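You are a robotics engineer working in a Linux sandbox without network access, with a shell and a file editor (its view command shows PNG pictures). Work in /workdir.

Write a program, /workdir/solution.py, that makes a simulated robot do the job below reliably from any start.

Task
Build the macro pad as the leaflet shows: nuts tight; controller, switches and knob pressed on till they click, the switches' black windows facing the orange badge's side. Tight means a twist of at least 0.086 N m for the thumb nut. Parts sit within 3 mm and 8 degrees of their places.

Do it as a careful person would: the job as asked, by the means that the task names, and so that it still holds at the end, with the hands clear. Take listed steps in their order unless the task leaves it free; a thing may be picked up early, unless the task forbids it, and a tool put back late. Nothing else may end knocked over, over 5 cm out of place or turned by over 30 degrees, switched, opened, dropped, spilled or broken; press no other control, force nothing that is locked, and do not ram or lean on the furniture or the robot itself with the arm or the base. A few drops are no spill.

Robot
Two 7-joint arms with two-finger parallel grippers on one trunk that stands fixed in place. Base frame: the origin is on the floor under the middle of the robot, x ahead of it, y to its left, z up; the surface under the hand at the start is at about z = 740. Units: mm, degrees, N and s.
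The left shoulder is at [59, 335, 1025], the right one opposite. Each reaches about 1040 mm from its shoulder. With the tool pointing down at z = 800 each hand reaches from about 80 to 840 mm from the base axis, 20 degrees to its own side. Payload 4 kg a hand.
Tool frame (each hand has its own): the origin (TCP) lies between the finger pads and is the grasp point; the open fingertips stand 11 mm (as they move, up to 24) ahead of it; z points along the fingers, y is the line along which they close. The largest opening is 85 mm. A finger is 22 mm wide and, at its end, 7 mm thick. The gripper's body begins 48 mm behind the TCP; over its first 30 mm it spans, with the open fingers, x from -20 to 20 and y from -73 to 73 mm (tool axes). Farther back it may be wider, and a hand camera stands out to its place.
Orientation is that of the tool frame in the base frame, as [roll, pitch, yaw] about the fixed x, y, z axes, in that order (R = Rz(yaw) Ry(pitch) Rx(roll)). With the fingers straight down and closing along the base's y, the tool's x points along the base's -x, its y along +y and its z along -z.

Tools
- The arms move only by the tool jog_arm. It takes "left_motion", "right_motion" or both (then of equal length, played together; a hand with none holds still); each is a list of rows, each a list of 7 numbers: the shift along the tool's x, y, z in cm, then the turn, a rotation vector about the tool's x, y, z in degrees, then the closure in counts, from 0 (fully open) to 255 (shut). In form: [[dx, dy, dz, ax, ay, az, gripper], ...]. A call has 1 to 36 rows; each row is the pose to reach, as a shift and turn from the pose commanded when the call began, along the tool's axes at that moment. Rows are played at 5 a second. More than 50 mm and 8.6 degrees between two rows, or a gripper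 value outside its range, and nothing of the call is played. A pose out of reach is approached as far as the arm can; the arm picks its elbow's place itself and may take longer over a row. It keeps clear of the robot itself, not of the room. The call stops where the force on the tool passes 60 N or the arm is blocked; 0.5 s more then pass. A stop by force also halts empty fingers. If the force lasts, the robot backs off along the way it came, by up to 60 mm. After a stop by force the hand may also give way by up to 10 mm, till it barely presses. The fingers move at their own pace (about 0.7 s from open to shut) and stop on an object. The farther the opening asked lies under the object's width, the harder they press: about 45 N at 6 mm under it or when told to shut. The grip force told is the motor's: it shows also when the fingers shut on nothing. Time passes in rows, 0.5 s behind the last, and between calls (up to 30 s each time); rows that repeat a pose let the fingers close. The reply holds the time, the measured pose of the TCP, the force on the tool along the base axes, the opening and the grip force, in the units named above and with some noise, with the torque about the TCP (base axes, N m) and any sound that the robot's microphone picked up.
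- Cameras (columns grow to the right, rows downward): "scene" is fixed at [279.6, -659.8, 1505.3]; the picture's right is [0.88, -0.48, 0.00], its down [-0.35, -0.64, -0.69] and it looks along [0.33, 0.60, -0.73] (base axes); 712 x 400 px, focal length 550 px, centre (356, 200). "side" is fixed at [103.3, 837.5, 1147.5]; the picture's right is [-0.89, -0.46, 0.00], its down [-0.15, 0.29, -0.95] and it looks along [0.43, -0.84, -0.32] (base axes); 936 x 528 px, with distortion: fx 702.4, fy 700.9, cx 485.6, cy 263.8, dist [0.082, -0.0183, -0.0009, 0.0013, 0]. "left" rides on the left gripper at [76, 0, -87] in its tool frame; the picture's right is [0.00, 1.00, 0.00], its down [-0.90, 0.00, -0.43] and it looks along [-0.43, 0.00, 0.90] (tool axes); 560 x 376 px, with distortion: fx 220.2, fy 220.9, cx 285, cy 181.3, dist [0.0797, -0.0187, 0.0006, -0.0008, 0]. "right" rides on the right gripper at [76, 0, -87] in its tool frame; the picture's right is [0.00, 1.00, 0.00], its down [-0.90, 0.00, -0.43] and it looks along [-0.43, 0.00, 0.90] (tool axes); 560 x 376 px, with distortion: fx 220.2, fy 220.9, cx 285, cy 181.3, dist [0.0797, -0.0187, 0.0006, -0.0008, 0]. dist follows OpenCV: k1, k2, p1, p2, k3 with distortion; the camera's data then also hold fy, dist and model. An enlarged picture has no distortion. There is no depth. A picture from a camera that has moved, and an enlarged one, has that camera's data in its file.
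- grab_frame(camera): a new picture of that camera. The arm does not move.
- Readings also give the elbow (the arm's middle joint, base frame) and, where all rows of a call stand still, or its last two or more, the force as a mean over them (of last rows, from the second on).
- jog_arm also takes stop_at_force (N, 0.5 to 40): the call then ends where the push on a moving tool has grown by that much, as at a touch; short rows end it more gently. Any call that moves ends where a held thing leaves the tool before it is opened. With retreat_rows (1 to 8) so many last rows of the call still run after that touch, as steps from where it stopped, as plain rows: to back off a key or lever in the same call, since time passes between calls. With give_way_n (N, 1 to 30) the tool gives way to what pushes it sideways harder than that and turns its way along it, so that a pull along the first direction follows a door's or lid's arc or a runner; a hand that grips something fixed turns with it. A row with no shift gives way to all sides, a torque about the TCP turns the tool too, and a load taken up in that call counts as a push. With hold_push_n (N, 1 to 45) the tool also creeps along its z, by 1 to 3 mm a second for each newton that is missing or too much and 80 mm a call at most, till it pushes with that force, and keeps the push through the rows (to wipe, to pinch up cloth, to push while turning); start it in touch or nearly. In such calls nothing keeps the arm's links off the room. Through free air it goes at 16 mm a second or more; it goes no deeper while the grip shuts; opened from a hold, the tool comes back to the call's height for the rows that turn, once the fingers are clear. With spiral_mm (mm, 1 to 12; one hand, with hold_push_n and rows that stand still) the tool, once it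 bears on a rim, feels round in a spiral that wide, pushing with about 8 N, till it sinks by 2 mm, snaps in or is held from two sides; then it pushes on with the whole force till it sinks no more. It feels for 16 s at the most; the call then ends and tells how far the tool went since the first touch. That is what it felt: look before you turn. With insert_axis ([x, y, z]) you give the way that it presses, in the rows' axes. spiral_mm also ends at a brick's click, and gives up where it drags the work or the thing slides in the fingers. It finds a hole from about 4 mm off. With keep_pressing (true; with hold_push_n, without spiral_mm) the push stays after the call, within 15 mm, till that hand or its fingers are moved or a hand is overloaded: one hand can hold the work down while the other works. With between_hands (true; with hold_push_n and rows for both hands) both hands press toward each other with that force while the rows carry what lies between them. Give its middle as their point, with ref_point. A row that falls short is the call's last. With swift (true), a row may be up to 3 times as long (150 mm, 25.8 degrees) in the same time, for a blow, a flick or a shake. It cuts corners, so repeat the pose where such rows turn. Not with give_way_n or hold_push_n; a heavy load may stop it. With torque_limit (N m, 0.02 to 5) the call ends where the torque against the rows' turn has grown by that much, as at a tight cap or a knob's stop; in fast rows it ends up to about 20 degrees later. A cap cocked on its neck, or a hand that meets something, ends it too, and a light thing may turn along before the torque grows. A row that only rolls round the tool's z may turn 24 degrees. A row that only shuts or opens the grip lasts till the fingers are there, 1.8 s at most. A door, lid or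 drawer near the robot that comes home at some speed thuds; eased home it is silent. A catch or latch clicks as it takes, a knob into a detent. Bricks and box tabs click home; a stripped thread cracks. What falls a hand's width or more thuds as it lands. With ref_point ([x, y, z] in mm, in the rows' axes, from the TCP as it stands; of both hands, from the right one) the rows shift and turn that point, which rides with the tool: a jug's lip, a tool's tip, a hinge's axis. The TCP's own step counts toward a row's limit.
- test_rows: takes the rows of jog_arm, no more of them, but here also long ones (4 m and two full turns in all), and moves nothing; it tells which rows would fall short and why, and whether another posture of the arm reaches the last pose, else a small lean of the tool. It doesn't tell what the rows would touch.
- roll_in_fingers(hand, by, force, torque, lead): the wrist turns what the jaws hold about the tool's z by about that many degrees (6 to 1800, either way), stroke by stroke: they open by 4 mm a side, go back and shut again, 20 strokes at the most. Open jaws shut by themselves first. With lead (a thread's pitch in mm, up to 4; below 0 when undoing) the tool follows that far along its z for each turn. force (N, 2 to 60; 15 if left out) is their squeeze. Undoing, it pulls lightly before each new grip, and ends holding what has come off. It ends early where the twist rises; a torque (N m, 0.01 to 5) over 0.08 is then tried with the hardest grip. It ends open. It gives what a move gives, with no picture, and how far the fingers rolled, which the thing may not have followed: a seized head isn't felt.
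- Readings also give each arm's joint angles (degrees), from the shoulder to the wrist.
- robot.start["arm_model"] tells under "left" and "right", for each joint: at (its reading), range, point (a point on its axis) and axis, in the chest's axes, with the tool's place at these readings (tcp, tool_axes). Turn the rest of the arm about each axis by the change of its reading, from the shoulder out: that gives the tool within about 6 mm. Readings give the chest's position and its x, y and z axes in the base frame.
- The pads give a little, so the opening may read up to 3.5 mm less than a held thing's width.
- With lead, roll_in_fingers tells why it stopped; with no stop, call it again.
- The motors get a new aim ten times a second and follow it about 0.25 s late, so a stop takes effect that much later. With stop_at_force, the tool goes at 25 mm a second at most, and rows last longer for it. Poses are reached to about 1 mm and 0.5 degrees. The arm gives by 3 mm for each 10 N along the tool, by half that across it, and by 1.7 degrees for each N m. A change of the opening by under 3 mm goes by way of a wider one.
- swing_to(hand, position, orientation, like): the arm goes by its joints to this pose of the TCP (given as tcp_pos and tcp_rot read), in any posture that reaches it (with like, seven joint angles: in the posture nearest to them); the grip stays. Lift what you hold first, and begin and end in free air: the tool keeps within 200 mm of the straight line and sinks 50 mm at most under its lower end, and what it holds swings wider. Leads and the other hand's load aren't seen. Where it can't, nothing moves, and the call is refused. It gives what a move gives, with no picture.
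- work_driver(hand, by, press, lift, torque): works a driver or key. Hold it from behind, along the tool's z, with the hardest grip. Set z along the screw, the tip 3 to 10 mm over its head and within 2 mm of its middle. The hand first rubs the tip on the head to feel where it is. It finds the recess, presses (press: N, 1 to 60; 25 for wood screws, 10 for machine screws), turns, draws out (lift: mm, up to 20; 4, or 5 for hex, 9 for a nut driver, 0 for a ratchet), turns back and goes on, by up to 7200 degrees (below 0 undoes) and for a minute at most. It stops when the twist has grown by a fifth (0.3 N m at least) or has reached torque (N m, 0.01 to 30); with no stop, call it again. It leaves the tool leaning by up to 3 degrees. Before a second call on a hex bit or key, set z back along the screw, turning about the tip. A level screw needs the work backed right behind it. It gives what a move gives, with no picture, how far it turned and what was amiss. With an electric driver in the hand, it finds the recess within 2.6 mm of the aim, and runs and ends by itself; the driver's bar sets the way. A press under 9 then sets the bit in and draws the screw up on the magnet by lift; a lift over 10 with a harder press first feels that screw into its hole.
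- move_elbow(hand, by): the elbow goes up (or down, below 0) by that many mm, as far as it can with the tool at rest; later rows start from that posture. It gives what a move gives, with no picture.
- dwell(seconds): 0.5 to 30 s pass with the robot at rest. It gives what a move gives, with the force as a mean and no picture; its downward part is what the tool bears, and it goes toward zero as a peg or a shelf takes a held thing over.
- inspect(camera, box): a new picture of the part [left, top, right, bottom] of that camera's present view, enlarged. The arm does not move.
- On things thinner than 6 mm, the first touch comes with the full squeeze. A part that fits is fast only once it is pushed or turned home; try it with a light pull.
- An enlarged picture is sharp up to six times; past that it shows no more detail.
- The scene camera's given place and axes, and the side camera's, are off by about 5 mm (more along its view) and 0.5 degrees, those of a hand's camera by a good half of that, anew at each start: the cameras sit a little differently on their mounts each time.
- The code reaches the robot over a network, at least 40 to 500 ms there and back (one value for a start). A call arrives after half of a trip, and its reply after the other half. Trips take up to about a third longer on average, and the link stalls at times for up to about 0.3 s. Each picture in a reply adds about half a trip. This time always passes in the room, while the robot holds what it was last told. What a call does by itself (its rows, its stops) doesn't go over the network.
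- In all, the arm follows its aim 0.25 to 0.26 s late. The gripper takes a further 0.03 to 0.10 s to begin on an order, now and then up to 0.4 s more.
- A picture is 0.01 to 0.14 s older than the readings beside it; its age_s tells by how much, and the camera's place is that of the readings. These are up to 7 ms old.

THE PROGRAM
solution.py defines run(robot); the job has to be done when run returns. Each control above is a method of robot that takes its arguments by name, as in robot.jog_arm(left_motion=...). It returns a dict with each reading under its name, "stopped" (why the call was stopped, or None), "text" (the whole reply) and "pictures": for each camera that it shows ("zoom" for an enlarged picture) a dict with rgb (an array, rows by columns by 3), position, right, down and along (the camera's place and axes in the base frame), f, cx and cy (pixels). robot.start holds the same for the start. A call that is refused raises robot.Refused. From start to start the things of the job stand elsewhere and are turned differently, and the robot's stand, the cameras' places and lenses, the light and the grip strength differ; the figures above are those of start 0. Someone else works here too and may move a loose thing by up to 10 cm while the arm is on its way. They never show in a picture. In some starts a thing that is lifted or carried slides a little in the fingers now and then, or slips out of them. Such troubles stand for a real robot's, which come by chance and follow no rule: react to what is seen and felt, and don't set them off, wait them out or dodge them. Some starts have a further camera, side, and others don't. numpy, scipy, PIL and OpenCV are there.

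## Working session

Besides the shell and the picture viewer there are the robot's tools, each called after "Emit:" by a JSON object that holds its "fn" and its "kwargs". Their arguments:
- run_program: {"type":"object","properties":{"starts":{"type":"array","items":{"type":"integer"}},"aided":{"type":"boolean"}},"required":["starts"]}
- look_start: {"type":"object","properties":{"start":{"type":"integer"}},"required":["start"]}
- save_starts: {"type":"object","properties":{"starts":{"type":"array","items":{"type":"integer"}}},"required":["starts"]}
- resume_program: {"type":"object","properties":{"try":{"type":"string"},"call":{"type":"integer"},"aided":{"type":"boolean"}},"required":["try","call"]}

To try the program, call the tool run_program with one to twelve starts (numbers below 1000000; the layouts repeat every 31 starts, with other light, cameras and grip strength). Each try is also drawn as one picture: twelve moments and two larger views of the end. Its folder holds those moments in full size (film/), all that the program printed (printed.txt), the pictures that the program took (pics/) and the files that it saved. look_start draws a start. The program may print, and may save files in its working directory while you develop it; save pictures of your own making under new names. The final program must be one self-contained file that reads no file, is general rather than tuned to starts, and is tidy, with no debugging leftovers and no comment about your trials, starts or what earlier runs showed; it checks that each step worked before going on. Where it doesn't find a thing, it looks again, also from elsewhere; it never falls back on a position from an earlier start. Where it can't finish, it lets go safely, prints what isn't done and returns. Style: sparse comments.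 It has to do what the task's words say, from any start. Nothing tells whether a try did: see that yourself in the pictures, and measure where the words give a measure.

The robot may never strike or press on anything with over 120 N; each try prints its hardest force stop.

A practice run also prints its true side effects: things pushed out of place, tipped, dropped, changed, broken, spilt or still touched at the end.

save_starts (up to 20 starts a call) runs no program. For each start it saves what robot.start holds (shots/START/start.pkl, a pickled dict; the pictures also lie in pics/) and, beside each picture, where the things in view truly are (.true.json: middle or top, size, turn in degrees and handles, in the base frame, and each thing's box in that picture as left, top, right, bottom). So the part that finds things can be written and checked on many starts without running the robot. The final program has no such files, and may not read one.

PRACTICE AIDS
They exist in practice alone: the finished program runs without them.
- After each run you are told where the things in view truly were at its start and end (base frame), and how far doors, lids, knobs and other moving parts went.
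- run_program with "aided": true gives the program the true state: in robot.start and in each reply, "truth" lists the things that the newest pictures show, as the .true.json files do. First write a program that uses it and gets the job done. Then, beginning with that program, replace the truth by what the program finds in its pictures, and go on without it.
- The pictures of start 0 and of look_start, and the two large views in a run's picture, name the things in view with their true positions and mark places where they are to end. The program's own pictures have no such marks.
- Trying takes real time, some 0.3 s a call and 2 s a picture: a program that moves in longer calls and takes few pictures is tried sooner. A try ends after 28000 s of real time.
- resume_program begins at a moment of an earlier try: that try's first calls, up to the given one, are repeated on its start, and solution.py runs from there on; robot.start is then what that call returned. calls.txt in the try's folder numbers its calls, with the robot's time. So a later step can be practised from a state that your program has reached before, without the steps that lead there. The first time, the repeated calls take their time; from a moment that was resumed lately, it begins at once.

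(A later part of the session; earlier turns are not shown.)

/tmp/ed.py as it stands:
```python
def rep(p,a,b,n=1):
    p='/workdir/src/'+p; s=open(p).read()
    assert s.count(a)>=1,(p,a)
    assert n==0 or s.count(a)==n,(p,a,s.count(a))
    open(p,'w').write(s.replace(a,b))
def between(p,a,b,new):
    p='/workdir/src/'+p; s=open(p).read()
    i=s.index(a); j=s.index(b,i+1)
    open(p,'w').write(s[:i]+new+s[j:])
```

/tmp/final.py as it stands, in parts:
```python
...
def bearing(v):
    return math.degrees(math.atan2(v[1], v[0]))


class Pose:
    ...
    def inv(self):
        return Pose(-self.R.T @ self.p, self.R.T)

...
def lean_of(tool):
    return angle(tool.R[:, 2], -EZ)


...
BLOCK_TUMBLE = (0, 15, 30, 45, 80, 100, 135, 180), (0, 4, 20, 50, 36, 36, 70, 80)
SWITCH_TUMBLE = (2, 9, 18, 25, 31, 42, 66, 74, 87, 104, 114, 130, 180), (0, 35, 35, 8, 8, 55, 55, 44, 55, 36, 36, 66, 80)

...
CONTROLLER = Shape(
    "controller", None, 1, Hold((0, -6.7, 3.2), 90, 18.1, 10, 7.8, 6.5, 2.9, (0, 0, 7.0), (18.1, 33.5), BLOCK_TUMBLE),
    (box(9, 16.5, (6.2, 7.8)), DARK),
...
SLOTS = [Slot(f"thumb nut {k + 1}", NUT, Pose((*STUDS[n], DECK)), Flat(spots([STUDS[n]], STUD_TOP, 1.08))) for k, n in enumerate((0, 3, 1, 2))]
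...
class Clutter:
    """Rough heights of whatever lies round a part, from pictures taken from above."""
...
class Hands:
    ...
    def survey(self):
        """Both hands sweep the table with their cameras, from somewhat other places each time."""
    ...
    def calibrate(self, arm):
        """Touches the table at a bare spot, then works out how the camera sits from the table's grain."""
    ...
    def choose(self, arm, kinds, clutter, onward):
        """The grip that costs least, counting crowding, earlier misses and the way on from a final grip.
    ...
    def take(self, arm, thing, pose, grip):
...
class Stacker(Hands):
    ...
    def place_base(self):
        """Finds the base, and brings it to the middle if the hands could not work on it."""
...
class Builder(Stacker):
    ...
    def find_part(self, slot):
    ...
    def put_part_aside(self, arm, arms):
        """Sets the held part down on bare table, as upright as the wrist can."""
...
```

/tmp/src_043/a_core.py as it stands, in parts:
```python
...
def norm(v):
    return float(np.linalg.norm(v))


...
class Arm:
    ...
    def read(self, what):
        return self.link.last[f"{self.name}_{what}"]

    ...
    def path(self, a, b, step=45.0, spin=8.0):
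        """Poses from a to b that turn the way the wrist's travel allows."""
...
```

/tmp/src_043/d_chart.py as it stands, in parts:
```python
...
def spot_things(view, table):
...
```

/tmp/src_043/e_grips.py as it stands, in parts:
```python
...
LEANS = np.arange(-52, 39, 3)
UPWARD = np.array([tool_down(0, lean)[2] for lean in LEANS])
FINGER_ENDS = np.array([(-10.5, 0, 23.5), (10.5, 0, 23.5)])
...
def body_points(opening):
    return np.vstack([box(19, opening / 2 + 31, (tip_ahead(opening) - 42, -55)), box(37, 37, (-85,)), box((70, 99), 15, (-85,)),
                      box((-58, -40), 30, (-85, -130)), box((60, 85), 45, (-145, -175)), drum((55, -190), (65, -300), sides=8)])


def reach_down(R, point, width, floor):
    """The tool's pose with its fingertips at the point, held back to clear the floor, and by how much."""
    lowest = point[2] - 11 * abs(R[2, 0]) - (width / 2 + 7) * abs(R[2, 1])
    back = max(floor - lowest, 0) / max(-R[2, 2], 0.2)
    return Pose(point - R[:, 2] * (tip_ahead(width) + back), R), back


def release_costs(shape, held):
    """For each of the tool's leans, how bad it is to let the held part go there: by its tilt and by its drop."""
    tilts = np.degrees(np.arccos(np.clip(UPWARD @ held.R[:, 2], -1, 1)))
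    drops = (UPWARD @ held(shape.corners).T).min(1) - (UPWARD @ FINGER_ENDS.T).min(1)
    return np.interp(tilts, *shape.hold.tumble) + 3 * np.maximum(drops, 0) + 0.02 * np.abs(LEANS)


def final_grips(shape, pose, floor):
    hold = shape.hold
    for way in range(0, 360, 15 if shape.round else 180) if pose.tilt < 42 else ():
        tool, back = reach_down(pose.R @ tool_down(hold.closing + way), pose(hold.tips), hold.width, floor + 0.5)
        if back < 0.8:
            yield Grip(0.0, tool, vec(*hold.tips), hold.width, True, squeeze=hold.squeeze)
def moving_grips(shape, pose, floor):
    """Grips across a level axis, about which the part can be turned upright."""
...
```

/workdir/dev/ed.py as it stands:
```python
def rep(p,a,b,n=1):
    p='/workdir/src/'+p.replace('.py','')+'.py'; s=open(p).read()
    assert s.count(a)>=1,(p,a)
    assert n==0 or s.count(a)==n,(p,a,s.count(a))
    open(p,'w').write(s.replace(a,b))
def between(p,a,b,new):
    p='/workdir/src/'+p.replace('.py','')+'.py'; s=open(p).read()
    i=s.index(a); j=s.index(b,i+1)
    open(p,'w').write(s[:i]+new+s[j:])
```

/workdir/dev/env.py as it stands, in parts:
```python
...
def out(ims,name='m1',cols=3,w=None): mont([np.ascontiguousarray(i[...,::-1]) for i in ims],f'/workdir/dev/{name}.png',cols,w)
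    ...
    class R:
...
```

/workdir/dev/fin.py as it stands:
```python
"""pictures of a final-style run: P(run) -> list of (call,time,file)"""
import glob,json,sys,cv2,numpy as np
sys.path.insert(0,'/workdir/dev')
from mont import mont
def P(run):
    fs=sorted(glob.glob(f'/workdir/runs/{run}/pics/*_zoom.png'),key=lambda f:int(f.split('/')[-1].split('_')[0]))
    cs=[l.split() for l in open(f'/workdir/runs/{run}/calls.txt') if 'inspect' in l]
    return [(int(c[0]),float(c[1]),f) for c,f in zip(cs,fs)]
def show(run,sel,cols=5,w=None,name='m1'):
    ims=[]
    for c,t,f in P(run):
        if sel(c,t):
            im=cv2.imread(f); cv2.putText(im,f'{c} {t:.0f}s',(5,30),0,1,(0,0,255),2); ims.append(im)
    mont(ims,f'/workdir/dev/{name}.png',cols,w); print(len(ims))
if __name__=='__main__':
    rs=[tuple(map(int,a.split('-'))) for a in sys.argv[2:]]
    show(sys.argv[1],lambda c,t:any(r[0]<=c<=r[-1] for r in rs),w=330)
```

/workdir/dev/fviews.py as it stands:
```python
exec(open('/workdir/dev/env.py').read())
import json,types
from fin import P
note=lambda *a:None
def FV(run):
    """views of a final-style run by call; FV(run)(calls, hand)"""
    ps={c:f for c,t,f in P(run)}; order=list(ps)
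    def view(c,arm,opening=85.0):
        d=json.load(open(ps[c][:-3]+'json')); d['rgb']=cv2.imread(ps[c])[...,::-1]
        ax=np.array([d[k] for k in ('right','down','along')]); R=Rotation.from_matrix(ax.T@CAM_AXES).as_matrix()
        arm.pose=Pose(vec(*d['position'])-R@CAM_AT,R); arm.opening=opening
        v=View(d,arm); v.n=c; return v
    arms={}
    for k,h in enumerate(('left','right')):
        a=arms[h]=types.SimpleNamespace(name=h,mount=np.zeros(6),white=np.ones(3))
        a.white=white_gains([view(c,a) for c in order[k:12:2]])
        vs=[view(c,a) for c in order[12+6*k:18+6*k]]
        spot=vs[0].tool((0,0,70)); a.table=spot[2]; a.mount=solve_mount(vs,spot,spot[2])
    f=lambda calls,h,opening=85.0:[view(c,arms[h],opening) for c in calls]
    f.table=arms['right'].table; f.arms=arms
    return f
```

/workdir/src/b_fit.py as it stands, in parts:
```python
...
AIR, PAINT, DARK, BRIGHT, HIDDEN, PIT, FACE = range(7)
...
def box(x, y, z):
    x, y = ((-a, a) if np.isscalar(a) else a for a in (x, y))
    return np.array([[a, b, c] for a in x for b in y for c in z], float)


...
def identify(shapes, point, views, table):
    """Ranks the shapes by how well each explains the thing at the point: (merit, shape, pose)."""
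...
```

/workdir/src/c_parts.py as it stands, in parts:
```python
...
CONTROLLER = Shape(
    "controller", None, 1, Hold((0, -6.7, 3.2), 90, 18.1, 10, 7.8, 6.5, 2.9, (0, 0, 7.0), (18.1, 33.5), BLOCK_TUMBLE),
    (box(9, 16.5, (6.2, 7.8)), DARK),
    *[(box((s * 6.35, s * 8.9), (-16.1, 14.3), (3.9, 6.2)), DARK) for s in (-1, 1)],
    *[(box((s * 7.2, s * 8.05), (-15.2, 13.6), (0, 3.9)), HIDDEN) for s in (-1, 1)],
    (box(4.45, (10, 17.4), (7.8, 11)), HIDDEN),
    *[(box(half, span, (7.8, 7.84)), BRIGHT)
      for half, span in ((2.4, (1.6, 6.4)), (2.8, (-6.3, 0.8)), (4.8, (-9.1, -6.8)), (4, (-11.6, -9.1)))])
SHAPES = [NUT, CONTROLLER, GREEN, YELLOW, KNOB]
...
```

View /workdir/dev/m1.png

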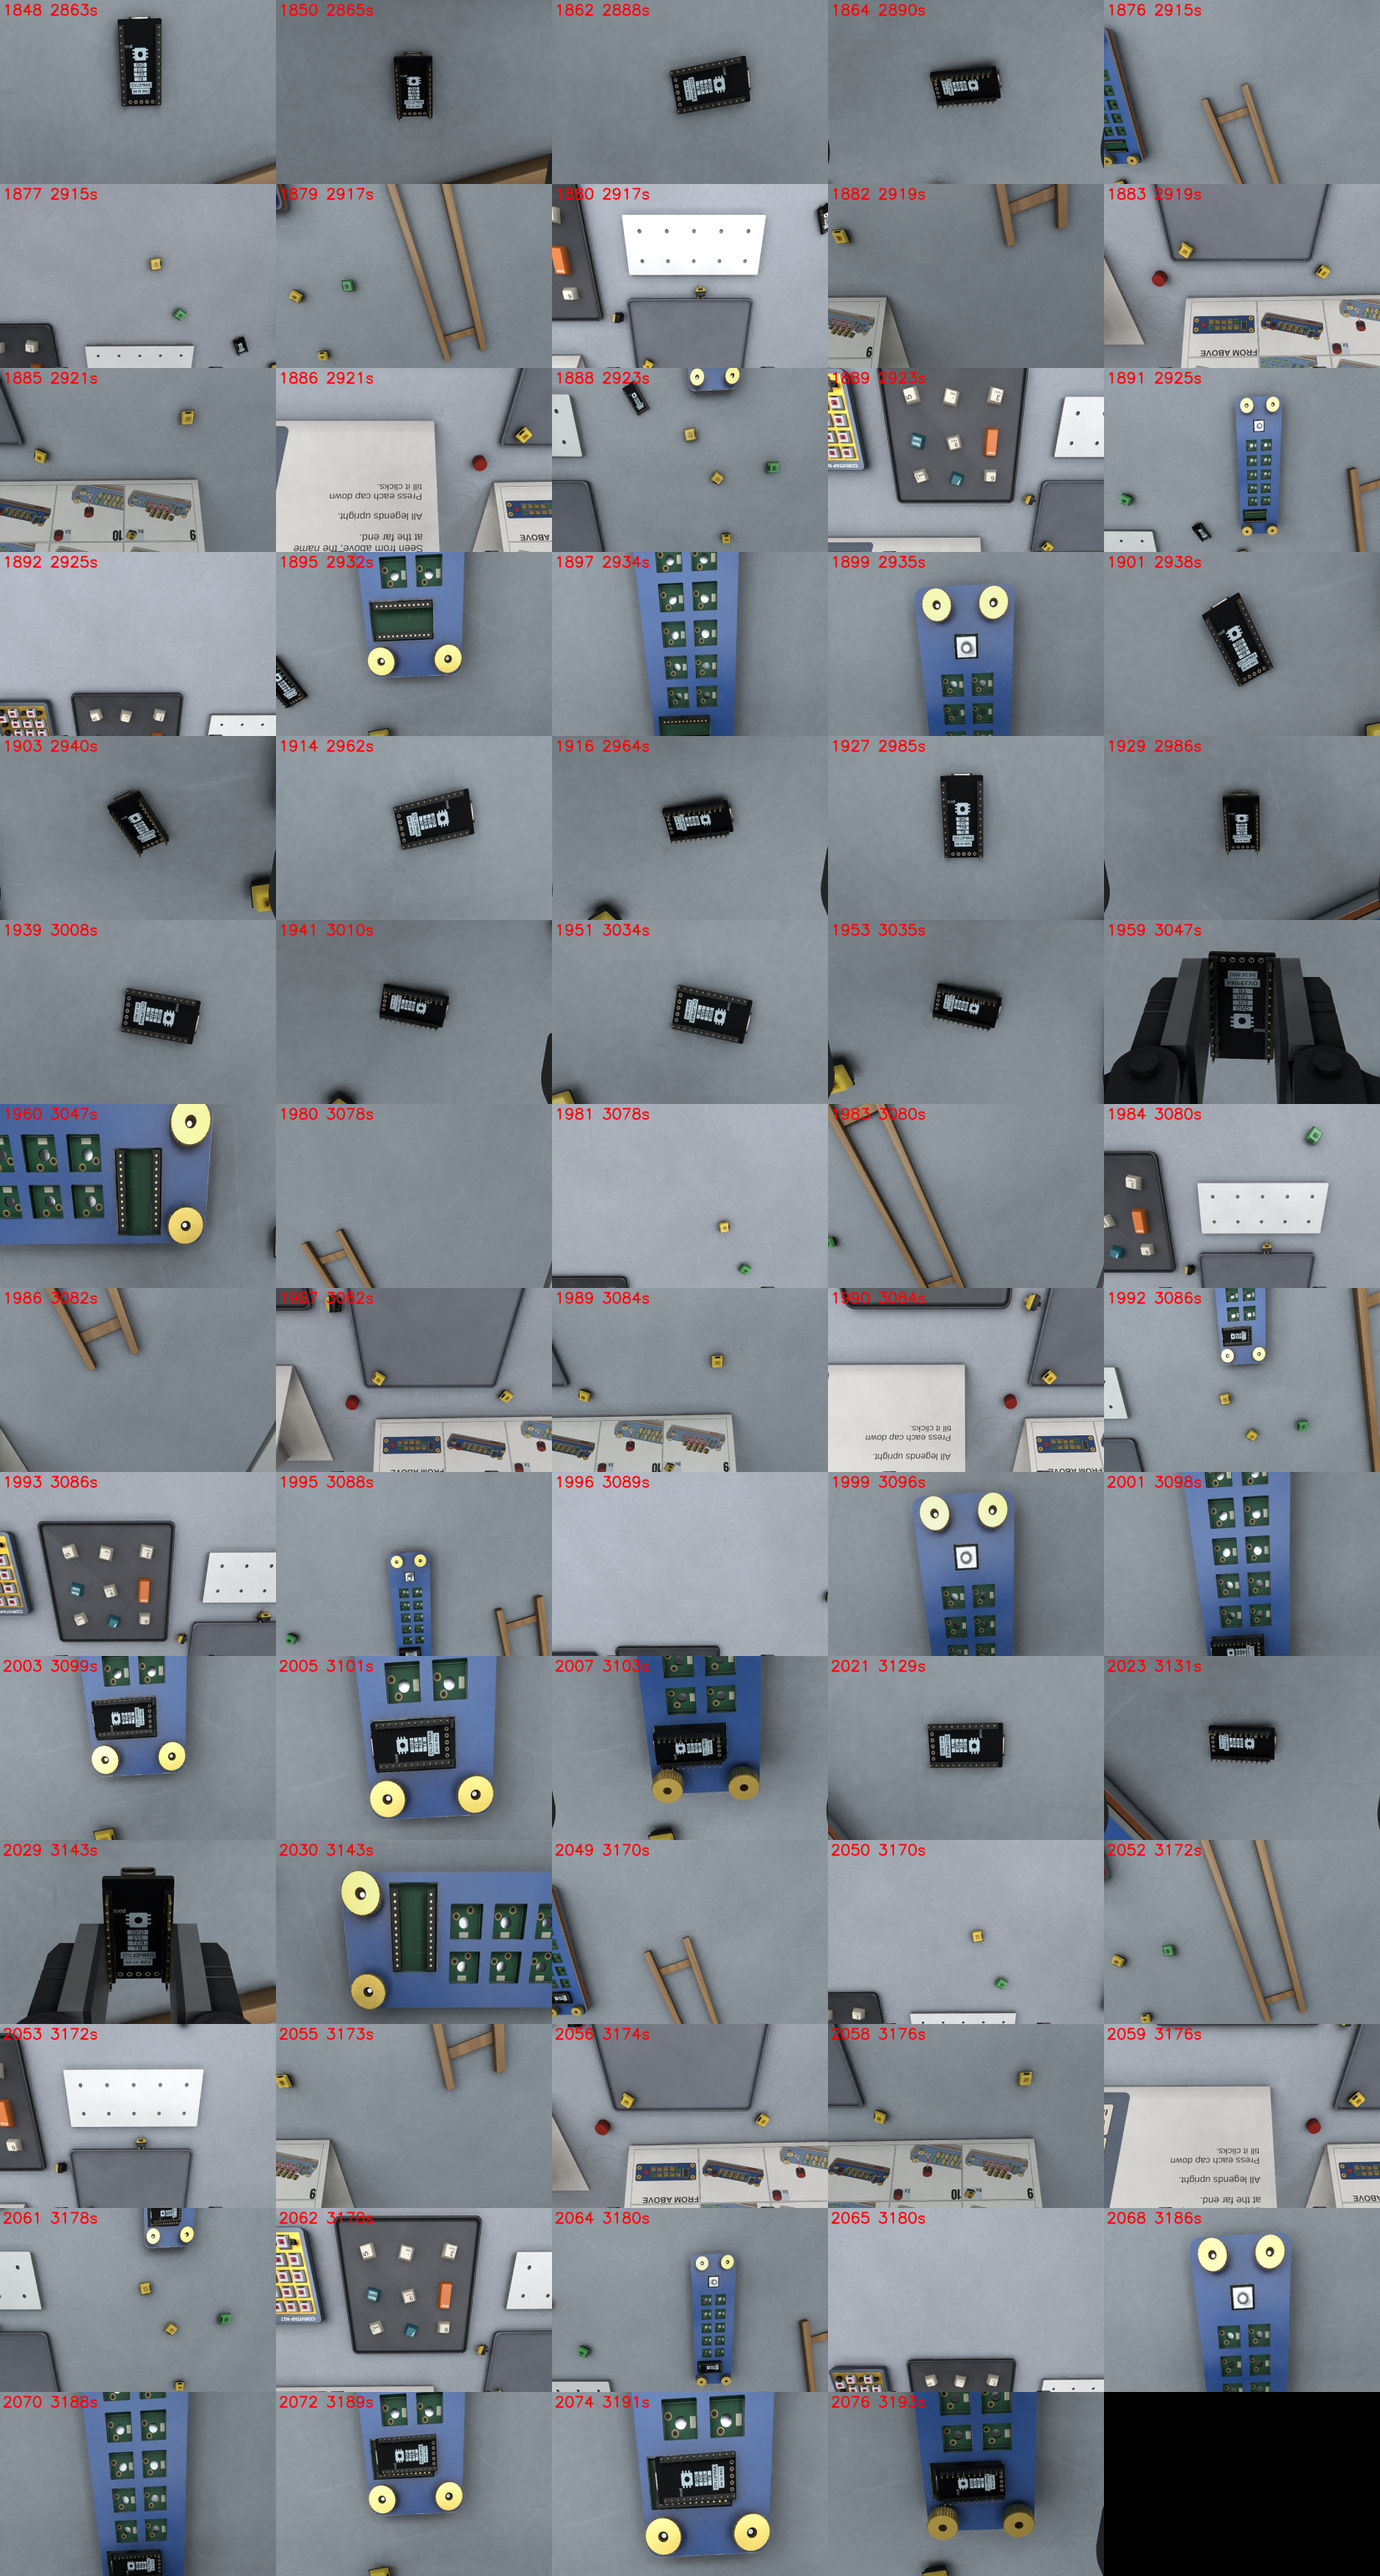

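```bash
cd /workdir && grep -n "^LEANS" src/*.py; grep -n "^class Shape" -A62 src/b_fit.py; grep -n "^def identify" -B32 -A22 src/*.py | cut -d- -f2- | cut -c1-170; cat > /tmp/ctl.py <<'E'
import sys; sys.path.insert(0,'/workdir/dev')
exec(open('/workdir/dev/fviews.py').read())
from multiprocessing import Pool
F=FV('047_start76')
def one(a):
    c,h=a
    vs=F([c,c+2],h)
    v=vs[0]; p=v.pos+v.axes[2]*(F.table+10-v.pos[2])/v.axes[2][2]
    th=spot_things(v,F.table); s=min(th,key=lambda s:norm(s.point-p)-8*s.odds.get(CONTROLLER,0))
    m,sh,pose=identify([CONTROLLER],s.point,vs,F.table)[0]
    return f"{c} merit {m:.2f} tilt {pose.tilt:.0f} yaw {pose.yaw:.0f} ylen_z {pose.R[2,1]:.2f} mid {pose(sh.middle).round(1)} gap {pose(sh.corners)[:,2].min()-F.table:.1f}"
with Pool(4) as P_: print(*P_.map(one,[(930,'right'),(969,'left'),(983,'left'),(995,'left'),(1085,'left'),(1901,'left'),(1951,'left'),(2021,'left')]),sep='\n')
E
OMP_NUM_THREADS=1 timeout 100 python3 /tmp/ctl.py; python3 - <<'E'
import sys; sys.path.insert(0,'/workdir/dev')
from ed import *
rep('c_parts','''    *[(box(half, span, (7.8, 7.84)), BRIGHT)
''','''    *[(box(half, span, side), BRIGHT) for side in ((7.8, 7.84), (6.16, 6.2))
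''')
E
OMP_NUM_THREADS=1 timeout 100 python3 /tmp/ctl.py
```

```text
src/e_grips.py:8:LEANS = np.arange(-52, 39, 3)
119:class Shape:
120-    """A small part, made of convex bodies; folds is how many turns about its z look nearly alike.
121-
122-    A recess that tells such turns apart is given by its normal, points in it and points round it."""
123-
124-    def __init__(self, name, colour, folds, hold, *solids, recess=None):
125-        self.name, self.colour, self.folds, self.hold, self.recess = name, colour, folds, hold, recess
126-        self.round = folds > 4
127-        self.solids = [Solid(*s) for s in solids]
128-        self.corners = np.vstack([s.corners for s in self.solids])
129-        self.middle = (self.corners.min(0) + self.corners.max(0)) / 2
130-        self.radius = float(np.linalg.norm(self.corners - self.middle, axis=1).max())
131-        marks = []
132-        for solid in self.solids:
133-            for (a, b), i, j in solid.edges:
134-                n = int(round(norm(b - a) / 1.3))
135-                marks += [[a + (b - a) * (k + 0.5) / n, unit(b - a), solid.planes[i, :3], solid.planes[j, :3]] for k in range(n)]
136-        self.marks = np.array(marks)
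137-
138-    def cast(self, eye, points):
139-        t = np.array([s.entry(eye, points - eye) for s in self.solids])
140-        return np.where(np.isinf(t.min(0)), AIR, np.array([s.shade for s in self.solids])[t.argmin(0)]), t.min(0)
141-
142-    def outline(self, eye):
143-        """Visible edge points, the way across each toward its weaker side, and what tells the sides apart."""
144-        at, along, n1, n2 = self.marks.transpose(1, 0, 2)
145-        sight = unit(at - eye)
146-        keep = (((sight * n1).sum(1) < 0) | ((sight * n2).sum(1) < 0)) & (np.abs((sight * along).sum(1)) < 0.93)
147-        at, across = at[keep], unit(np.cross(sight[keep], along[keep]))
148-        shade, t = self.cast(eye, np.vstack([at - 0.04 * across, at + 0.04 * across, at - 0.45 * across, at + 0.45 * across]))
149-        (a, b, far_a, far_b), t = shade.reshape(4, -1), t.reshape(4, -1)
150-        keep = (a != b) & (a == far_a) & (b == far_b) & (a != HIDDEN) & (b != HIDDEN)
151-        keep &= np.abs(t[:2].min(0) - 1) * norm(eye) < 0.5
152-        rank = np.array([1, 3, 0, 2, 0, 0, 3])
153-        across = across * np.where(rank[a] > rank[b], 1, -1)[:, None]
154-        painted = np.where((a == PIT) | (b == PIT), 0, (rank[a] == 3).astype(int) + (rank[b] == 3))
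155-        return at[keep], across[keep], np.array([BY_LIGHT, BY_COLOUR, BY_ANY])[painted[keep]]
156-
157-
158-class Flat:
159-    """Edges on level faces. Each mark: a point, the way out across the edge, its cue and the height of the wall below it."""
160-
161-    def __init__(self, marks, colour=None):
162-        self.marks, self.colour = np.array(marks), colour
163-        self.middle = vec(0, 0, np.median(self.marks[:, 2]))
164-
165-    def outline(self, eye):
166-        at, out = self.marks[:, :3], np.c_[self.marks[:, 3:5], np.zeros(len(self.marks))]
167-        sight = unit(at - eye)
168-        keep = (-(sight * out).sum(1) * self.marks[:, 6] < 0.12) & (sight[:, 2] < -0.3)
169-        across = unit(np.cross(sight, np.cross(EZ, out)))
170-        across *= np.sign((across * out).sum(1))[:, None]
171-        return at[keep], across[keep], self.marks[keep, 5].astype(int)
172-
173-
174-def ring(x, y, r, sides=16):
175-    return [(vec(x, y) + r * n, n) for n in drum((1, 0), sides=sides)[:, :2]]
176-
177-
178-def border(x, y, half_x, half_y, corner):
179-    sides = ((vec(1, 0), half_y, half_x), (vec(-1, 0), half_y, half_x), (vec(0, 1), half_x, half_y), (vec(0, -1), half_x, half_y))
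180-    return [(vec(x, y) + n * out + n[::-1] * s, n) for n, half, out in sides
181-            for s in np.linspace(corner - half, half - corner, int((half - corner) / 1.5) + 1)]
412-        darker = np.clip((np.median(around) - np.percentile(inside, 25)) / 0.5, 0, 1)
413-        evidence += np.clip((facing - 0.15) / 0.3, 0, 1) * (darker - 0.4)
414-    return evidence
415-
416-
417-def recognise(shape, point, views, table, upright):
418-    """The pose of such a part near the point, from a view from above and a slanted one, and its merit."""
419-    above, aslant = (Patch(view, point, shape.colour, shape.radius + more, 0.6) for view, more in zip(views, (8, 20)))
420-    tried = []
421-    for R in attitudes(shape, upright):
422-        first, middle = above.best(shape, R)
423-        heights = table + ((shape.middle - shape.corners) @ R[2]).max() + np.arange(-1.5, 36, 0.7)
424-        ray = middle - views[0].pos
425-        second, middle = aslant.best_of(shape, R, views[0].pos + ray * ((heights - views[0].pos[2]) / ray[2])[:, None])
426-        tried.append((first + second, Pose(middle - R @ shape.middle, R)))
427-    starts = []
428-    for _, pose in sorted(tried, key=lambda t: -t[0]):
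429-        most = 8 if shape.round and abs(pose.tilt - 90) < 1 else 5
430-        if len(starts) < most and all(angle(pose.R[:, 2], other.R[:, 2]) > 22 for other in starts):
431-            starts.append(pose)
432-
433-    def polish(poses, reaches):
434-        poses = [refine(shape, pose, views, reaches, (pose, (9, 9, 9, 0.5, 0.5, 30)) if upright else None)[0] for pose in poses]
435-        sunk = [max(table - 1.5 - pose(shape.corners)[:, 2].min(), 0) for pose in poses]
436-        return sorted(((merit(shape, pose, views) - 0.03 * depth, pose) for pose, depth in zip(poses, sunk)), key=lambda t: -t[0])
437-
438-    rough = polish(starts, (2.0, 1.5, 1.0, 0.6))
439-    fine = polish([alike for _, pose in rough[:2] for alike in variants(shape, pose)], (1.5, 1.0, 0.6, 0.4))
440-    score, pose = max(fine, key=lambda fit: fit[0] + 0.12 * recess_evidence(shape, fit[1], views))
441-    return pose, score
442-
443-
src/b_fit.py:444:def identify(shapes, point, views, table):
445-    """Ranks the shapes by how well each explains the thing at the point: (merit, shape, pose)."""
446-    best = {}
447-    for upright in (True, False):
448-        for shape in shapes:
449-            pose, score = recognise(shape, point, views, table, upright)
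450-            score += 0.04 * upright
451-            if shape not in best or score > best[shape][0]:
452-                best[shape] = score, shape, pose
453-            if score > (0.905 if upright else 0.8):
454-                return sorted(best.values(), key=lambda t: -t[0])
455-    return sorted(best.values(), key=lambda t: -t[0])
930 merit 1.00 tilt 0 yaw 0 ylen_z 0.00 mid [655.9 -96.9 749.1] gap 4.7
969 merit 0.88 tilt 174 yaw -7 ylen_z 0.11 mid [540.1  24.9 744.8] gap 1.4
983 merit 0.92 tilt 173 yaw -34 ylen_z 0.13 mid [582.7  64.2 744.7] gap 1.2
995 merit 0.91 tilt 0 yaw 162 ylen_z 0.00 mid [474.7  38.8 743. ] gap -1.5
1085 merit 0.91 tilt 0 yaw 176 ylen_z 0.00 mid [493.9 235.5 741.9] gap -2.5
1901 merit 0.90 tilt 173 yaw -60 ylen_z 0.12 mid [500.4  55.3 745. ] gap 1.6
1951 merit 0.89 tilt 0 yaw 164 ylen_z 0.00 mid [575.3  48.4 741.4] gap -3.1
2021 merit 0.88 tilt 174 yaw -38 ylen_z 0.10 mid [433.9  46.  744.8] gap 1.3
930 merit 1.00 tilt 0 yaw 0 ylen_z 0.00 mid [655.9 -96.9 749.1] gap 4.7
969 merit 0.94 tilt 173 yaw 23 ylen_z 0.11 mid [540.2  24.9 744.8] gap 1.4
983 merit 0.98 tilt 172 yaw -12 ylen_z 0.13 mid [582.7  64.2 744.9] gap 1.1
995 merit 0.91 tilt 0 yaw 162 ylen_z 0.00 mid [474.7  38.8 743. ] gap -1.5
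1085 merit 0.91 tilt 0 yaw 176 ylen_z 0.00 mid [493.9 235.5 741.9] gap -2.5
1901 merit 0.96 tilt 173 yaw -47 ylen_z 0.13 mid [500.4  55.2 745.1] gap 1.5
1951 merit 0.96 tilt 173 yaw -8 ylen_z 0.12 mid [575.4  48.6 744.7] gap 1.3
2021 merit 0.95 tilt 174 yaw -4 ylen_z 0.10 mid [433.9  46.1 744.6] gap 1.0
```

```bash
cd /workdir && sed -n 5,12p src/e_grips.py && python3 - <<'E'
import sys; sys.path.insert(0,'/workdir/dev')
from ed import *
rep('b_fit','''            if score > (0.905 if upright else 0.8):''','''            if score > ((0.905 if shape.colour else 0.96) if upright else 0.8):''')
rep('c_parts','''SWITCH_TUMBLE = (''','''BOARD_TUMBLE = (-70, -60, -30, -15, 0, 15, 30, 80, 90, 100, 180), (80, 45, 20, 4, 0, 4, 20, 22, 32, 70, 80)
SWITCH_TUMBLE = (''')
rep('c_parts','(18.1, 33.5), BLOCK_TUMBLE)','(18.1, 33.5), BOARD_TUMBLE)')
rep('e_grips','LEANS = np.arange(-52, 39, 3)\n','LEANS = np.arange(-67, 51, 3)\nSTEEP = (LEANS < -52) | (LEANS > 38)\n')
rep('e_grips','''by its tilt and by its drop."""
    tilts = np.degrees(np.arccos(np.clip(UPWARD @ held.R[:, 2], -1, 1)))
    drops = (UPWARD @ held(shape.corners).T).min(1) - (UPWARD @ FINGER_ENDS.T).min(1)
    return np.interp(tilts, *shape.hold.tumble) + 3 * np.maximum(drops, 0) + 0.02 * np.abs(LEANS)
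''','''by its tilt and by its drop.

    The controller tips onto its pins from its plug's end. Standing so, it leaves the hand room for a steep lean."""
    tilts = np.degrees(np.arccos(np.clip(UPWARD @ held.R[:, 2], -1, 1)))
    lowest, barred = (UPWARD @ held(shape.corners).T).min(1), STEEP
    if shape is CONTROLLER:
        tilts *= np.where(UPWARD @ held.R[:, 1] < -0.2, 1, -1)
        barred = STEEP & (BODY_HEIGHTS < lowest + 18)
    drops = lowest - (UPWARD @ FINGER_ENDS.T).min(1)
    return np.interp(tilts, *shape.hold.tumble) + 3 * np.maximum(drops, 0) + 0.02 * np.abs(LEANS) + 1000 * barred
''')
rep('e_grips','''def reach_down(R, point''','''BODY_HEIGHTS = (UPWARD @ body_points(30).T).min(1)


def reach_down(R, point''')
E
python3 dev/final.py && cp solution.py keep/final_048.py && cat >> solution.py <<'E'


def run(robot):
    b = Builder(robot)
    b.survey()
    for arm in b.arms:
        b.calibrate(arm)
    b.place_base()
    slot = SLOTS[4]; shape = b.wanted = CONTROLLER; good = shape.hold
    bad = good._replace(tumble=((-180, -108, -95, -60, 180), (0, 0, 40, 80, 80)))
    ups = 0
    for k in range(7):
        arm, pose, above = b.find_part(slot)
        print(k, arm.name, "found", pose(shape.middle).round(), "tilt", round(pose.tilt), "usb", round(bearing(pose.R[:, 1])), flush=True)
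        if k == 6:
            break
        shape.hold = bad if pose.tilt < 20 else good
        clutter = Clutter([above], pose(shape.corners), b.table, 45)
        floor = max(pose(shape.corners)[:, 2].min(), b.table)
        grip = b.choose(arm, [(25, moving_grips(shape, pose, floor))], clutter, lambda g: 0)
        b.take(arm, shape, pose, grip)
        held = arm.held
        b.put_part_aside(arm, {arm})
        at = b.laid[-1]
        print("   width", grip.width, "lean", round(lean_of(grip.tool)), "release lean", round(lean_of(at @ held.inv())), "tilt", round(at.tilt), "usb z", round(at.R[2, 1], 2), flush=True)
E
```

```text
# A final grip is one from which the part can be mounted; point is the part's own point between the fingers.
# In a grounded one the fingertips rest on the table.
Grip = namedtuple("Grip", "cost tool point width final grounded squeeze", defaults=[False, 10])
LEANS = np.arange(-52, 39, 3)
UPWARD = np.array([tool_down(0, lean)[2] for lean in LEANS])
FINGER_ENDS = np.array([(-10.5, 0, 23.5), (10.5, 0, 23.5)])
SPARE_OPENING = 8.5

unused ['run'] attrs set()
undefined {'refusal', 'trouble'}
2468 lines; over 130: 0 over 140: 0 max 130
```

Emit:
{"fn": "resume_program", "kwargs": {"try": "047_start68", "call": 1}}

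```text
start 68: the program crashed; ended at 2 s after 0 calls; force stops 0; side effects: none; picture: runs/048_start68/film.png
truly, at the start (base frame, mm): steel base middle [425.0, 126.0, 754.0], turned -86.0 degrees; bottom frame middle [700.0, 249.0, 754.0], turned -72.0 degrees; pad circuit board middle [619.0, 223.0, 762.0], turned -72.0 degrees; spacer frame middle [538.0, 197.0, 754.0], turned -72.0 degrees; switch plate middle [781.0, 275.0, 753.0], turned -72.0 degrees; thumb nut middle [561.0, -330.0, 745.0], turned -82.0 degrees; thumb nut middle [697.0, -57.0, 745.0], turned 153.0 degrees; thumb nut middle [367.0, -225.0, 745.0], turned 78.0 degrees; thumb nut middle [553.0, 41.0, 745.0], turned 48.0 degrees; plug-in controller middle [646.0, 17.0, 746.0], turned -153.0 degrees; pad switch middle [655.0, -46.0, 747.0], turned -38.0 degrees; pad switch middle [501.0, 71.0, 747.0], turned 109.0 degrees; pad switch middle [643.0, 89.0, 747.0], turned 120.0 degrees; pad switch middle [374.0, -174.0, 747.0], turned -68.0 degrees; pad switch middle [746.0, -327.0, 748.0], turned -23.0 degrees; pad switch middle [483.0, -5.0, 747.0], turned 89.0 degrees
truly, at the end (base frame, mm): steel base middle [425.0, 126.0, 754.0], turned -86.0 degrees; bottom frame middle [700.0, 249.0, 754.0], turned -72.0 degrees; pad circuit board middle [619.0, 223.0, 762.0], turned -72.0 degrees; spacer frame middle [538.0, 197.0, 754.0], turned -72.0 degrees; switch plate middle [781.0, 275.0, 753.0], turned -72.0 degrees; thumb nut middle [561.0, -330.0, 745.0], turned -82.0 degrees; thumb nut middle [697.0, -57.0, 745.0], turned 153.0 degrees; thumb nut middle [367.0, -225.0, 745.0], turned 78.0 degrees; thumb nut middle [553.0, 41.0, 745.0], turned 48.0 degrees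; plug-in controller middle [646.0, 17.0, 746.0], turned -153.0 degrees; pad switch middle [655.0, -46.0, 747.0], turned -38.0 degrees; pad switch middle [501.0, 71.0, 747.0], turned 109.0 degrees; pad switch middle [643.0, 89.0, 747.0], turned 120.0 degrees; pad switch middle [374.0, -174.0, 747.0], turned -68.0 degrees; pad switch middle [746.0, -327.0, 748.0], turned -23.0 degrees; pad switch middle [483.0, -5.0, 747.0], turned 89.0 degrees
Traceback (most recent call last):
  File "solution.py", line 2472, in run
    b = Builder(robot)
  File "solution.py", line 2091, in __init__
    super().__init__(robot)
    ~~~~~~~~~~~~~~~~^^^^^^^
  File "solution.py", line 1654, in __init__
    super().__init__(robot)
    ~~~~~~~~~~~~~~~~^^^^^^^
  File "solution.py", line 1430, in __init__
    self.arms = [Arm(self.link, "left"), Arm(self.link, "right")]
                 ~~~^^^^^^^^^^^^^^^^^^^
  File "solution.py", line 240, in __init__
    self.lens = start["pictures"][name]
                ~~~~~~~~~~~~~~~~~^^^^^^
KeyError: 'left'
```

```bash
cd /workdir && cp solution.py /tmp/fliptest.py && cp keep/final_046.py solution.py
```

```text
(no output)
```

```bash
cd /workdir && cp /tmp/fliptest.py solution.py && echo '    raise RuntimeError("end of the turn-over test")' >> solution.py
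```

```text
(no output)
```

Emit:
{"fn": "run_program", "kwargs": {"starts": [68,64], "aided": true}}

```text
start 68: the program crashed; ended at 306 s after 143 calls; force stops 0; side effects: none; picture: runs/049_start68/film.png
truly, at the start (base frame, mm): steel base middle [425.0, 126.0, 754.0], turned -86.0 degrees; bottom frame middle [700.0, 249.0, 754.0], turned -72.0 degrees; pad circuit board middle [619.0, 223.0, 762.0], turned -72.0 degrees; spacer frame middle [538.0, 197.0, 754.0], turned -72.0 degrees; switch plate middle [781.0, 275.0, 753.0], turned -72.0 degrees; thumb nut middle [561.0, -330.0, 745.0], turned -82.0 degrees; thumb nut middle [697.0, -57.0, 745.0], turned 153.0 degrees; thumb nut middle [367.0, -225.0, 745.0], turned 78.0 degrees; thumb nut middle [553.0, 41.0, 745.0], turned 48.0 degrees; plug-in controller middle [646.0, 17.0, 746.0], turned -153.0 degrees; pad switch middle [655.0, -46.0, 747.0], turned -38.0 degrees; pad switch middle [501.0, 71.0, 747.0], turned 109.0 degrees; pad switch middle [643.0, 89.0, 747.0], turned 120.0 degrees; pad switch middle [374.0, -174.0, 747.0], turned -68.0 degrees; pad switch middle [746.0, -327.0, 748.0], turned -23.0 degrees; pad switch middle [483.0, -5.0, 747.0], turned 89.0 degrees
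truly, at the end (base frame, mm): steel base middle [425.0, 126.0, 754.0], turned -86.0 degrees; bottom frame middle [700.0, 249.0, 754.0], turned -72.0 degrees; pad circuit board middle [619.0, 223.0, 762.0], turned -72.0 degrees; spacer frame middle [538.0, 197.0, 754.0], turned -72.0 degrees; switch plate middle [781.0, 275.0, 753.0], turned -72.0 degrees; thumb nut middle [561.0, -330.0, 745.0], turned -82.0 degrees; thumb nut middle [697.0, -57.0, 745.0], turned 153.0 degrees; thumb nut middle [367.0, -225.0, 745.0], turned 78.0 degrees; thumb nut middle [612.0, -5.0, 745.0], turned 48.0 degrees; plug-in controller middle [548.0, 2.0, 746.0], turned 166.0 degrees; pad switch middle [655.0, -46.0, 747.0], turned -38.0 degrees; pad switch middle [501.0, 71.0, 747.0], turned 109.0 degrees; pad switch middle [643.0, 89.0, 747.0], turned 120.0 degrees; pad switch middle [374.0, -174.0, 747.0], turned -68.0 degrees; pad switch middle [746.0, -327.0, 748.0], turned -23.0 degrees; pad switch middle [483.0, -5.0, 747.0], turned 89.0 degrees
0 right found [646.  17. 745.] tilt 0 usb -63
   width 18.1 lean 38 release lean 61 tilt 99 usb z 0.99
1 right found [549. -27. 744.] tilt 174 usb -45
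   width 18.1 lean 12 release lean 61 tilt 113 usb z -0.92
2 left found [528.  -7. 744.] tilt 173 usb -44
   width 18.1 lean 12 release lean 44 tilt 131 usb z -0.76
3 left found [546.  -9. 744.] tilt 174 usb -105
   width 18.1 lean 38 release lean 58 tilt 90 usb z -1.0
4 left found [555.  -7. 745.] tilt 0 usb -133
   width 18.1 lean 38 release lean 61 tilt 99 usb z 0.99
5 left found [549. -12. 744.] tilt 174 usb 45
   width 18.1 lean 38 release lean 58 tilt 90 usb z -1.0
6 left found [547.   2. 745.] tilt 0 usb -104
Traceback (most recent call last):
  File "solution.py", line 2494, in run
    raise RuntimeError("end of the turn-over test")
RuntimeError: end of the turn-over test

start 64: the program crashed; ended at 138 s after 68 calls; force stops 0; side effects: none; picture: runs/049_start64/film.png
truly, at the start (base frame, mm): steel base middle [469.0, 110.0, 754.0], turned 180.0 degrees; bottom frame middle [680.0, 304.0, 754.0], turned -80.0 degrees; pad circuit board middle [596.0, 290.0, 762.0], turned -80.0 degrees; spacer frame middle [512.0, 276.0, 754.0], turned -80.0 degrees; switch plate middle [764.0, 318.0, 753.0], turned -80.0 degrees; thumb nut middle [701.0, 40.0, 745.0], turned 22.0 degrees; thumb nut middle [642.0, -103.0, 749.0], turned 138.0 degrees; thumb nut middle [468.0, -37.0, 745.0], turned -40.0 degrees; thumb nut middle [381.0, 15.0, 745.0], turned -11.0 degrees; plug-in controller middle [617.0, 46.0, 746.0], turned 72.0 degrees; pad switch middle [646.0, 5.0, 747.0], turned -147.0 degrees; pad switch middle [351.0, -170.0, 747.0], turned -16.0 degrees; pad switch middle [678.0, -118.0, 751.0], turned 35.0 degrees; pad switch middle [396.0, -166.0, 747.0], turned 76.0 degrees; pad switch middle [450.0, -189.0, 747.0], turned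 -142.0 degrees; pad switch middle [450.0, -86.0, 747.0], turned 100.0 degrees
truly, at the end (base frame, mm): steel base middle [469.0, 110.0, 754.0], turned 180.0 degrees; bottom frame middle [680.0, 304.0, 754.0], turned -80.0 degrees; pad circuit board middle [596.0, 290.0, 762.0], turned -80.0 degrees; spacer frame middle [512.0, 276.0, 754.0], turned -80.0 degrees; switch plate middle [764.0, 318.0, 753.0], turned -80.0 degrees; thumb nut middle [701.0, 40.0, 745.0], turned 22.0 degrees; thumb nut middle [642.0, -103.0, 749.0], turned 138.0 degrees; thumb nut middle [468.0, -37.0, 745.0], turned -40.0 degrees; thumb nut middle [381.0, 15.0, 745.0], turned -11.0 degrees; plug-in controller middle [454.0, 183.0, 749.0], turned 5.0 degrees; pad switch middle [646.0, 5.0, 747.0], turned -147.0 degrees; pad switch middle [351.0, -170.0, 747.0], turned -16.0 degrees; pad switch middle [678.0, -118.0, 751.0], turned 35.0 degrees; pad switch middle [396.0, -166.0, 747.0], turned 76.0 degrees; pad switch middle [450.0, -189.0, 747.0], turned -142.0 degrees; pad switch middle [450.0, -86.0, 747.0], turned 100.0 degrees
0 left found [617.  46. 745.] tilt 0 usb 162
Traceback (most recent call last):
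  File "solution.py", line 2491, in run
    b.put_part_aside(arm, {arm})
    ~~~~~~~~~~~~~~~~^^^^^^^^^^^^
  File "solution.py", line 2333, in put_part_aside
    self.set_down(arm, tool, 16)
    ~~~~~~~~~~~~~^^^^^^^^^^^^^^^
  File "solution.py", line 1646, in set_down
    arm.feel(tool.raised(-6), 2.5, 4.5)
    ~~~~~~~~^^^^^^^^^^^^^^^^^^^^^^^^^^^
  File "solution.py", line 362, in feel
    return bool(self.play(self.path(self.aim, goal, step), stop_at_force=force)["stopped"])
                ~~~~~~~~~^^^^^^^^^^^^^^^^^^^^^^^^^^^^^^^^^^^^^^^^^^^^^^^^^^^^^^
  File "solution.py", line 317, in play
    raise Setback(f"the {self.load.name} slipped out of the fingers")
<run_path>.Setback: the controller slipped out of the fingers
```

```bash
cd /workdir && cp keep/final_046.py solution.py
```

```text
(no output)
```

```bash
cd /workdir && cat > /tmp/ctl2.py <<'E'
import sys; sys.path.insert(0,'/workdir/dev')
exec(open('/workdir/dev/fviews.py').read())
from multiprocessing import Pool
def one(r):
    L=[l.split() for l in open(f'/workdir/runs/{r}/calls.txt') if l[0].isdigit()]
    t=[float(l[1]) for l in L]; d=[0]+[b-a for a,b in zip(t,t[1:])]
    s=[i for i in range(len(L)) if d[i]>9.5]; k=[x for x in s if x-1 in s][-1]
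    cs=[int(l[0]) for l in L[k:] if l[3]=='inspect'][:2]
    if cs[1]-cs[0]==1: return r+' survey'
    F=FV(r); out=[]
    for h in ('left','right'):
        vs=F(cs,h)
        v=vs[0]; p=v.pos+v.axes[2]*(F.table+10-v.pos[2])/v.axes[2][2]
        th=spot_things(v,F.table); s=min(th,key=lambda s:norm(s.point-p)-8*s.odds.get(CONTROLLER,0),default=None)
        m,sh,pose=identify([CONTROLLER],s.point if s else p,vs,F.table)[0]
        out.append(f"{h} {m:.2f} tilt {pose.tilt:.0f}")
    return f"{r} {cs} {out}"
with Pool(4) as P_:
    for x in P_.imap_unordered(one,['046_start60','046_start61','046_start35','046_start42','047_start62','047_start64','047_start68','045_start28','045_start30','044_start25','044_start26','044_start27','043_start21','043_start22','043_start23','042_start16','042_start17','042_start18']): print(x,flush=True)
E
(timeout 80 python3 dev/mock.py 5 2>&1 | grep -i "result\|error") & OMP_NUM_THREADS=1 timeout 60 python3 /tmp/ctl2.py; OMP_NUM_THREADS=1 timeout 25 python3 /tmp/ctl.py; wait; cp keep/final_048.py solution.py; diff keep/final_046.py solution.py
```

```text
046_start35 [398, 400] ['left 0.86 tilt 0', 'right 0.99 tilt 0']
046_start60 [529, 531] ['left 0.83 tilt 0', 'right 1.00 tilt 0']
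046_start42 [372, 374] ['left 0.92 tilt 0', 'right 0.98 tilt 0']
046_start61 [391, 393] ['left 0.88 tilt 0', 'right 0.97 tilt 0']
047_start62 [377, 379] ['left 0.99 tilt 0', 'right 0.97 tilt 0']
045_start30 survey
045_start28 [431, 433] ['left 1.00 tilt 0', 'right 1.00 tilt 0']
047_start64 [362, 364] ['left 0.98 tilt 0', 'right 0.88 tilt 179']
047_start68 [374, 376] ['left 0.91 tilt 0', 'right 0.97 tilt 0']
044_start25 [518, 520] ['left 0.98 tilt 0', 'right 1.00 tilt 0']
044_start27 [414, 416] ['left 0.88 tilt 0', 'right 0.97 tilt 0']
044_start26 [746, 748] ['left 0.85 tilt 179', 'right 0.93 tilt 0']
043_start21 [351, 353] ['left 0.90 tilt 0', 'right 0.96 tilt 0']
RESULT 5 time 1117.800000000003 bad 0
043_start22 [454, 456] ['left 0.96 tilt 14', 'right 0.96 tilt 14']
043_start23 [432, 434] ['left 0.85 tilt 0', 'right 1.01 tilt 0']
042_start17 [374, 376] ['left 0.99 tilt 0', 'right 0.87 tilt 0']
042_start16 [401, 403] ['left 0.96 tilt 0', 'right 0.99 tilt 0']
042_start18 [560, 562] ['left 0.90 tilt 8', 'right 0.88 tilt 11']
930 merit 1.00 tilt 0 yaw 0 ylen_z 0.00 mid [655.9 -96.9 749.1] gap 4.7
969 merit 0.94 tilt 173 yaw 23 ylen_z 0.11 mid [540.2  24.9 744.8] gap 1.4
983 merit 0.98 tilt 172 yaw -12 ylen_z 0.13 mid [582.7  64.2 744.9] gap 1.1
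995 merit 0.96 tilt 173 yaw -4 ylen_z 0.13 mid [474.7  39.  745.5] gap 2.0
1085 merit 0.97 tilt 172 yaw 28 ylen_z 0.13 mid [493.8 235.7 745.3] gap 1.6
1901 merit 0.96 tilt 173 yaw -47 ylen_z 0.13 mid [500.4  55.2 745.1] gap 1.5
1951 merit 0.96 tilt 173 yaw -8 ylen_z 0.12 mid [575.4  48.6 744.7] gap 1.3
2021 merit 0.95 tilt 174 yaw -4 ylen_z 0.10 mid [433.9  46.1 744.6] gap 1.0
899c899
<             if score > (0.905 if upright else 0.8):
---
>             if score > ((0.905 if shape.colour else 0.96) if upright else 0.8):
938a939
> BOARD_TUMBLE = (-70, -60, -30, -15, 0, 15, 30, 80, 90, 100, 180), (80, 45, 20, 4, 0, 4, 20, 22, 32, 70, 80)
966c967
<     "controller", None, 1, Hold((0, -6.7, 3.2), 90, 18.1, 10, 7.8, 6.5, 2.9, (0, 0, 7.0), (18.1, 33.5), BLOCK_TUMBLE),
---
>     "controller", None, 1, Hold((0, -6.7, 3.2), 90, 18.1, 10, 7.8, 6.5, 2.9, (0, 0, 7.0), (18.1, 33.5), BOARD_TUMBLE),
971c972
<     *[(box(half, span, (7.8, 7.84)), BRIGHT)
---
>     *[(box(half, span, side), BRIGHT) for side in ((7.8, 7.84), (6.16, 6.2))
1298c1299,1300
< LEANS = np.arange(-52, 39, 3)
---
> LEANS = np.arange(-67, 51, 3)
> STEEP = (LEANS < -52) | (LEANS > 38)
1314a1317,1319
> BODY_HEIGHTS = (UPWARD @ body_points(30).T).min(1)
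> 
> 
1323c1328,1330
<     """For each of the tool's leans, how bad it is to let the held part go there: by its tilt and by its drop."""
---
>     """For each of the tool's leans, how bad it is to let the held part go there: by its tilt and by its drop.
> 
>     The controller tips onto its pins from its plug's end. Standing so, it leaves the hand room for a steep lean."""
1325,1326c1332,1337
<     drops = (UPWARD @ held(shape.corners).T).min(1) - (UPWARD @ FINGER_ENDS.T).min(1)
<     return np.interp(tilts, *shape.hold.tumble) + 3 * np.maximum(drops, 0) + 0.02 * np.abs(LEANS)
---
>     lowest, barred = (UPWARD @ held(shape.corners).T).min(1), STEEP
>     if shape is CONTROLLER:
>         tilts *= np.where(UPWARD @ held.R[:, 1] < -0.2, 1, -1)
>         barred = STEEP & (BODY_HEIGHTS < lowest + 18)
>     drops = lowest - (UPWARD @ FINGER_ENDS.T).min(1)
>     return np.interp(tilts, *shape.hold.tumble) + 3 * np.maximum(drops, 0) + 0.02 * np.abs(LEANS) + 1000 * barred
```

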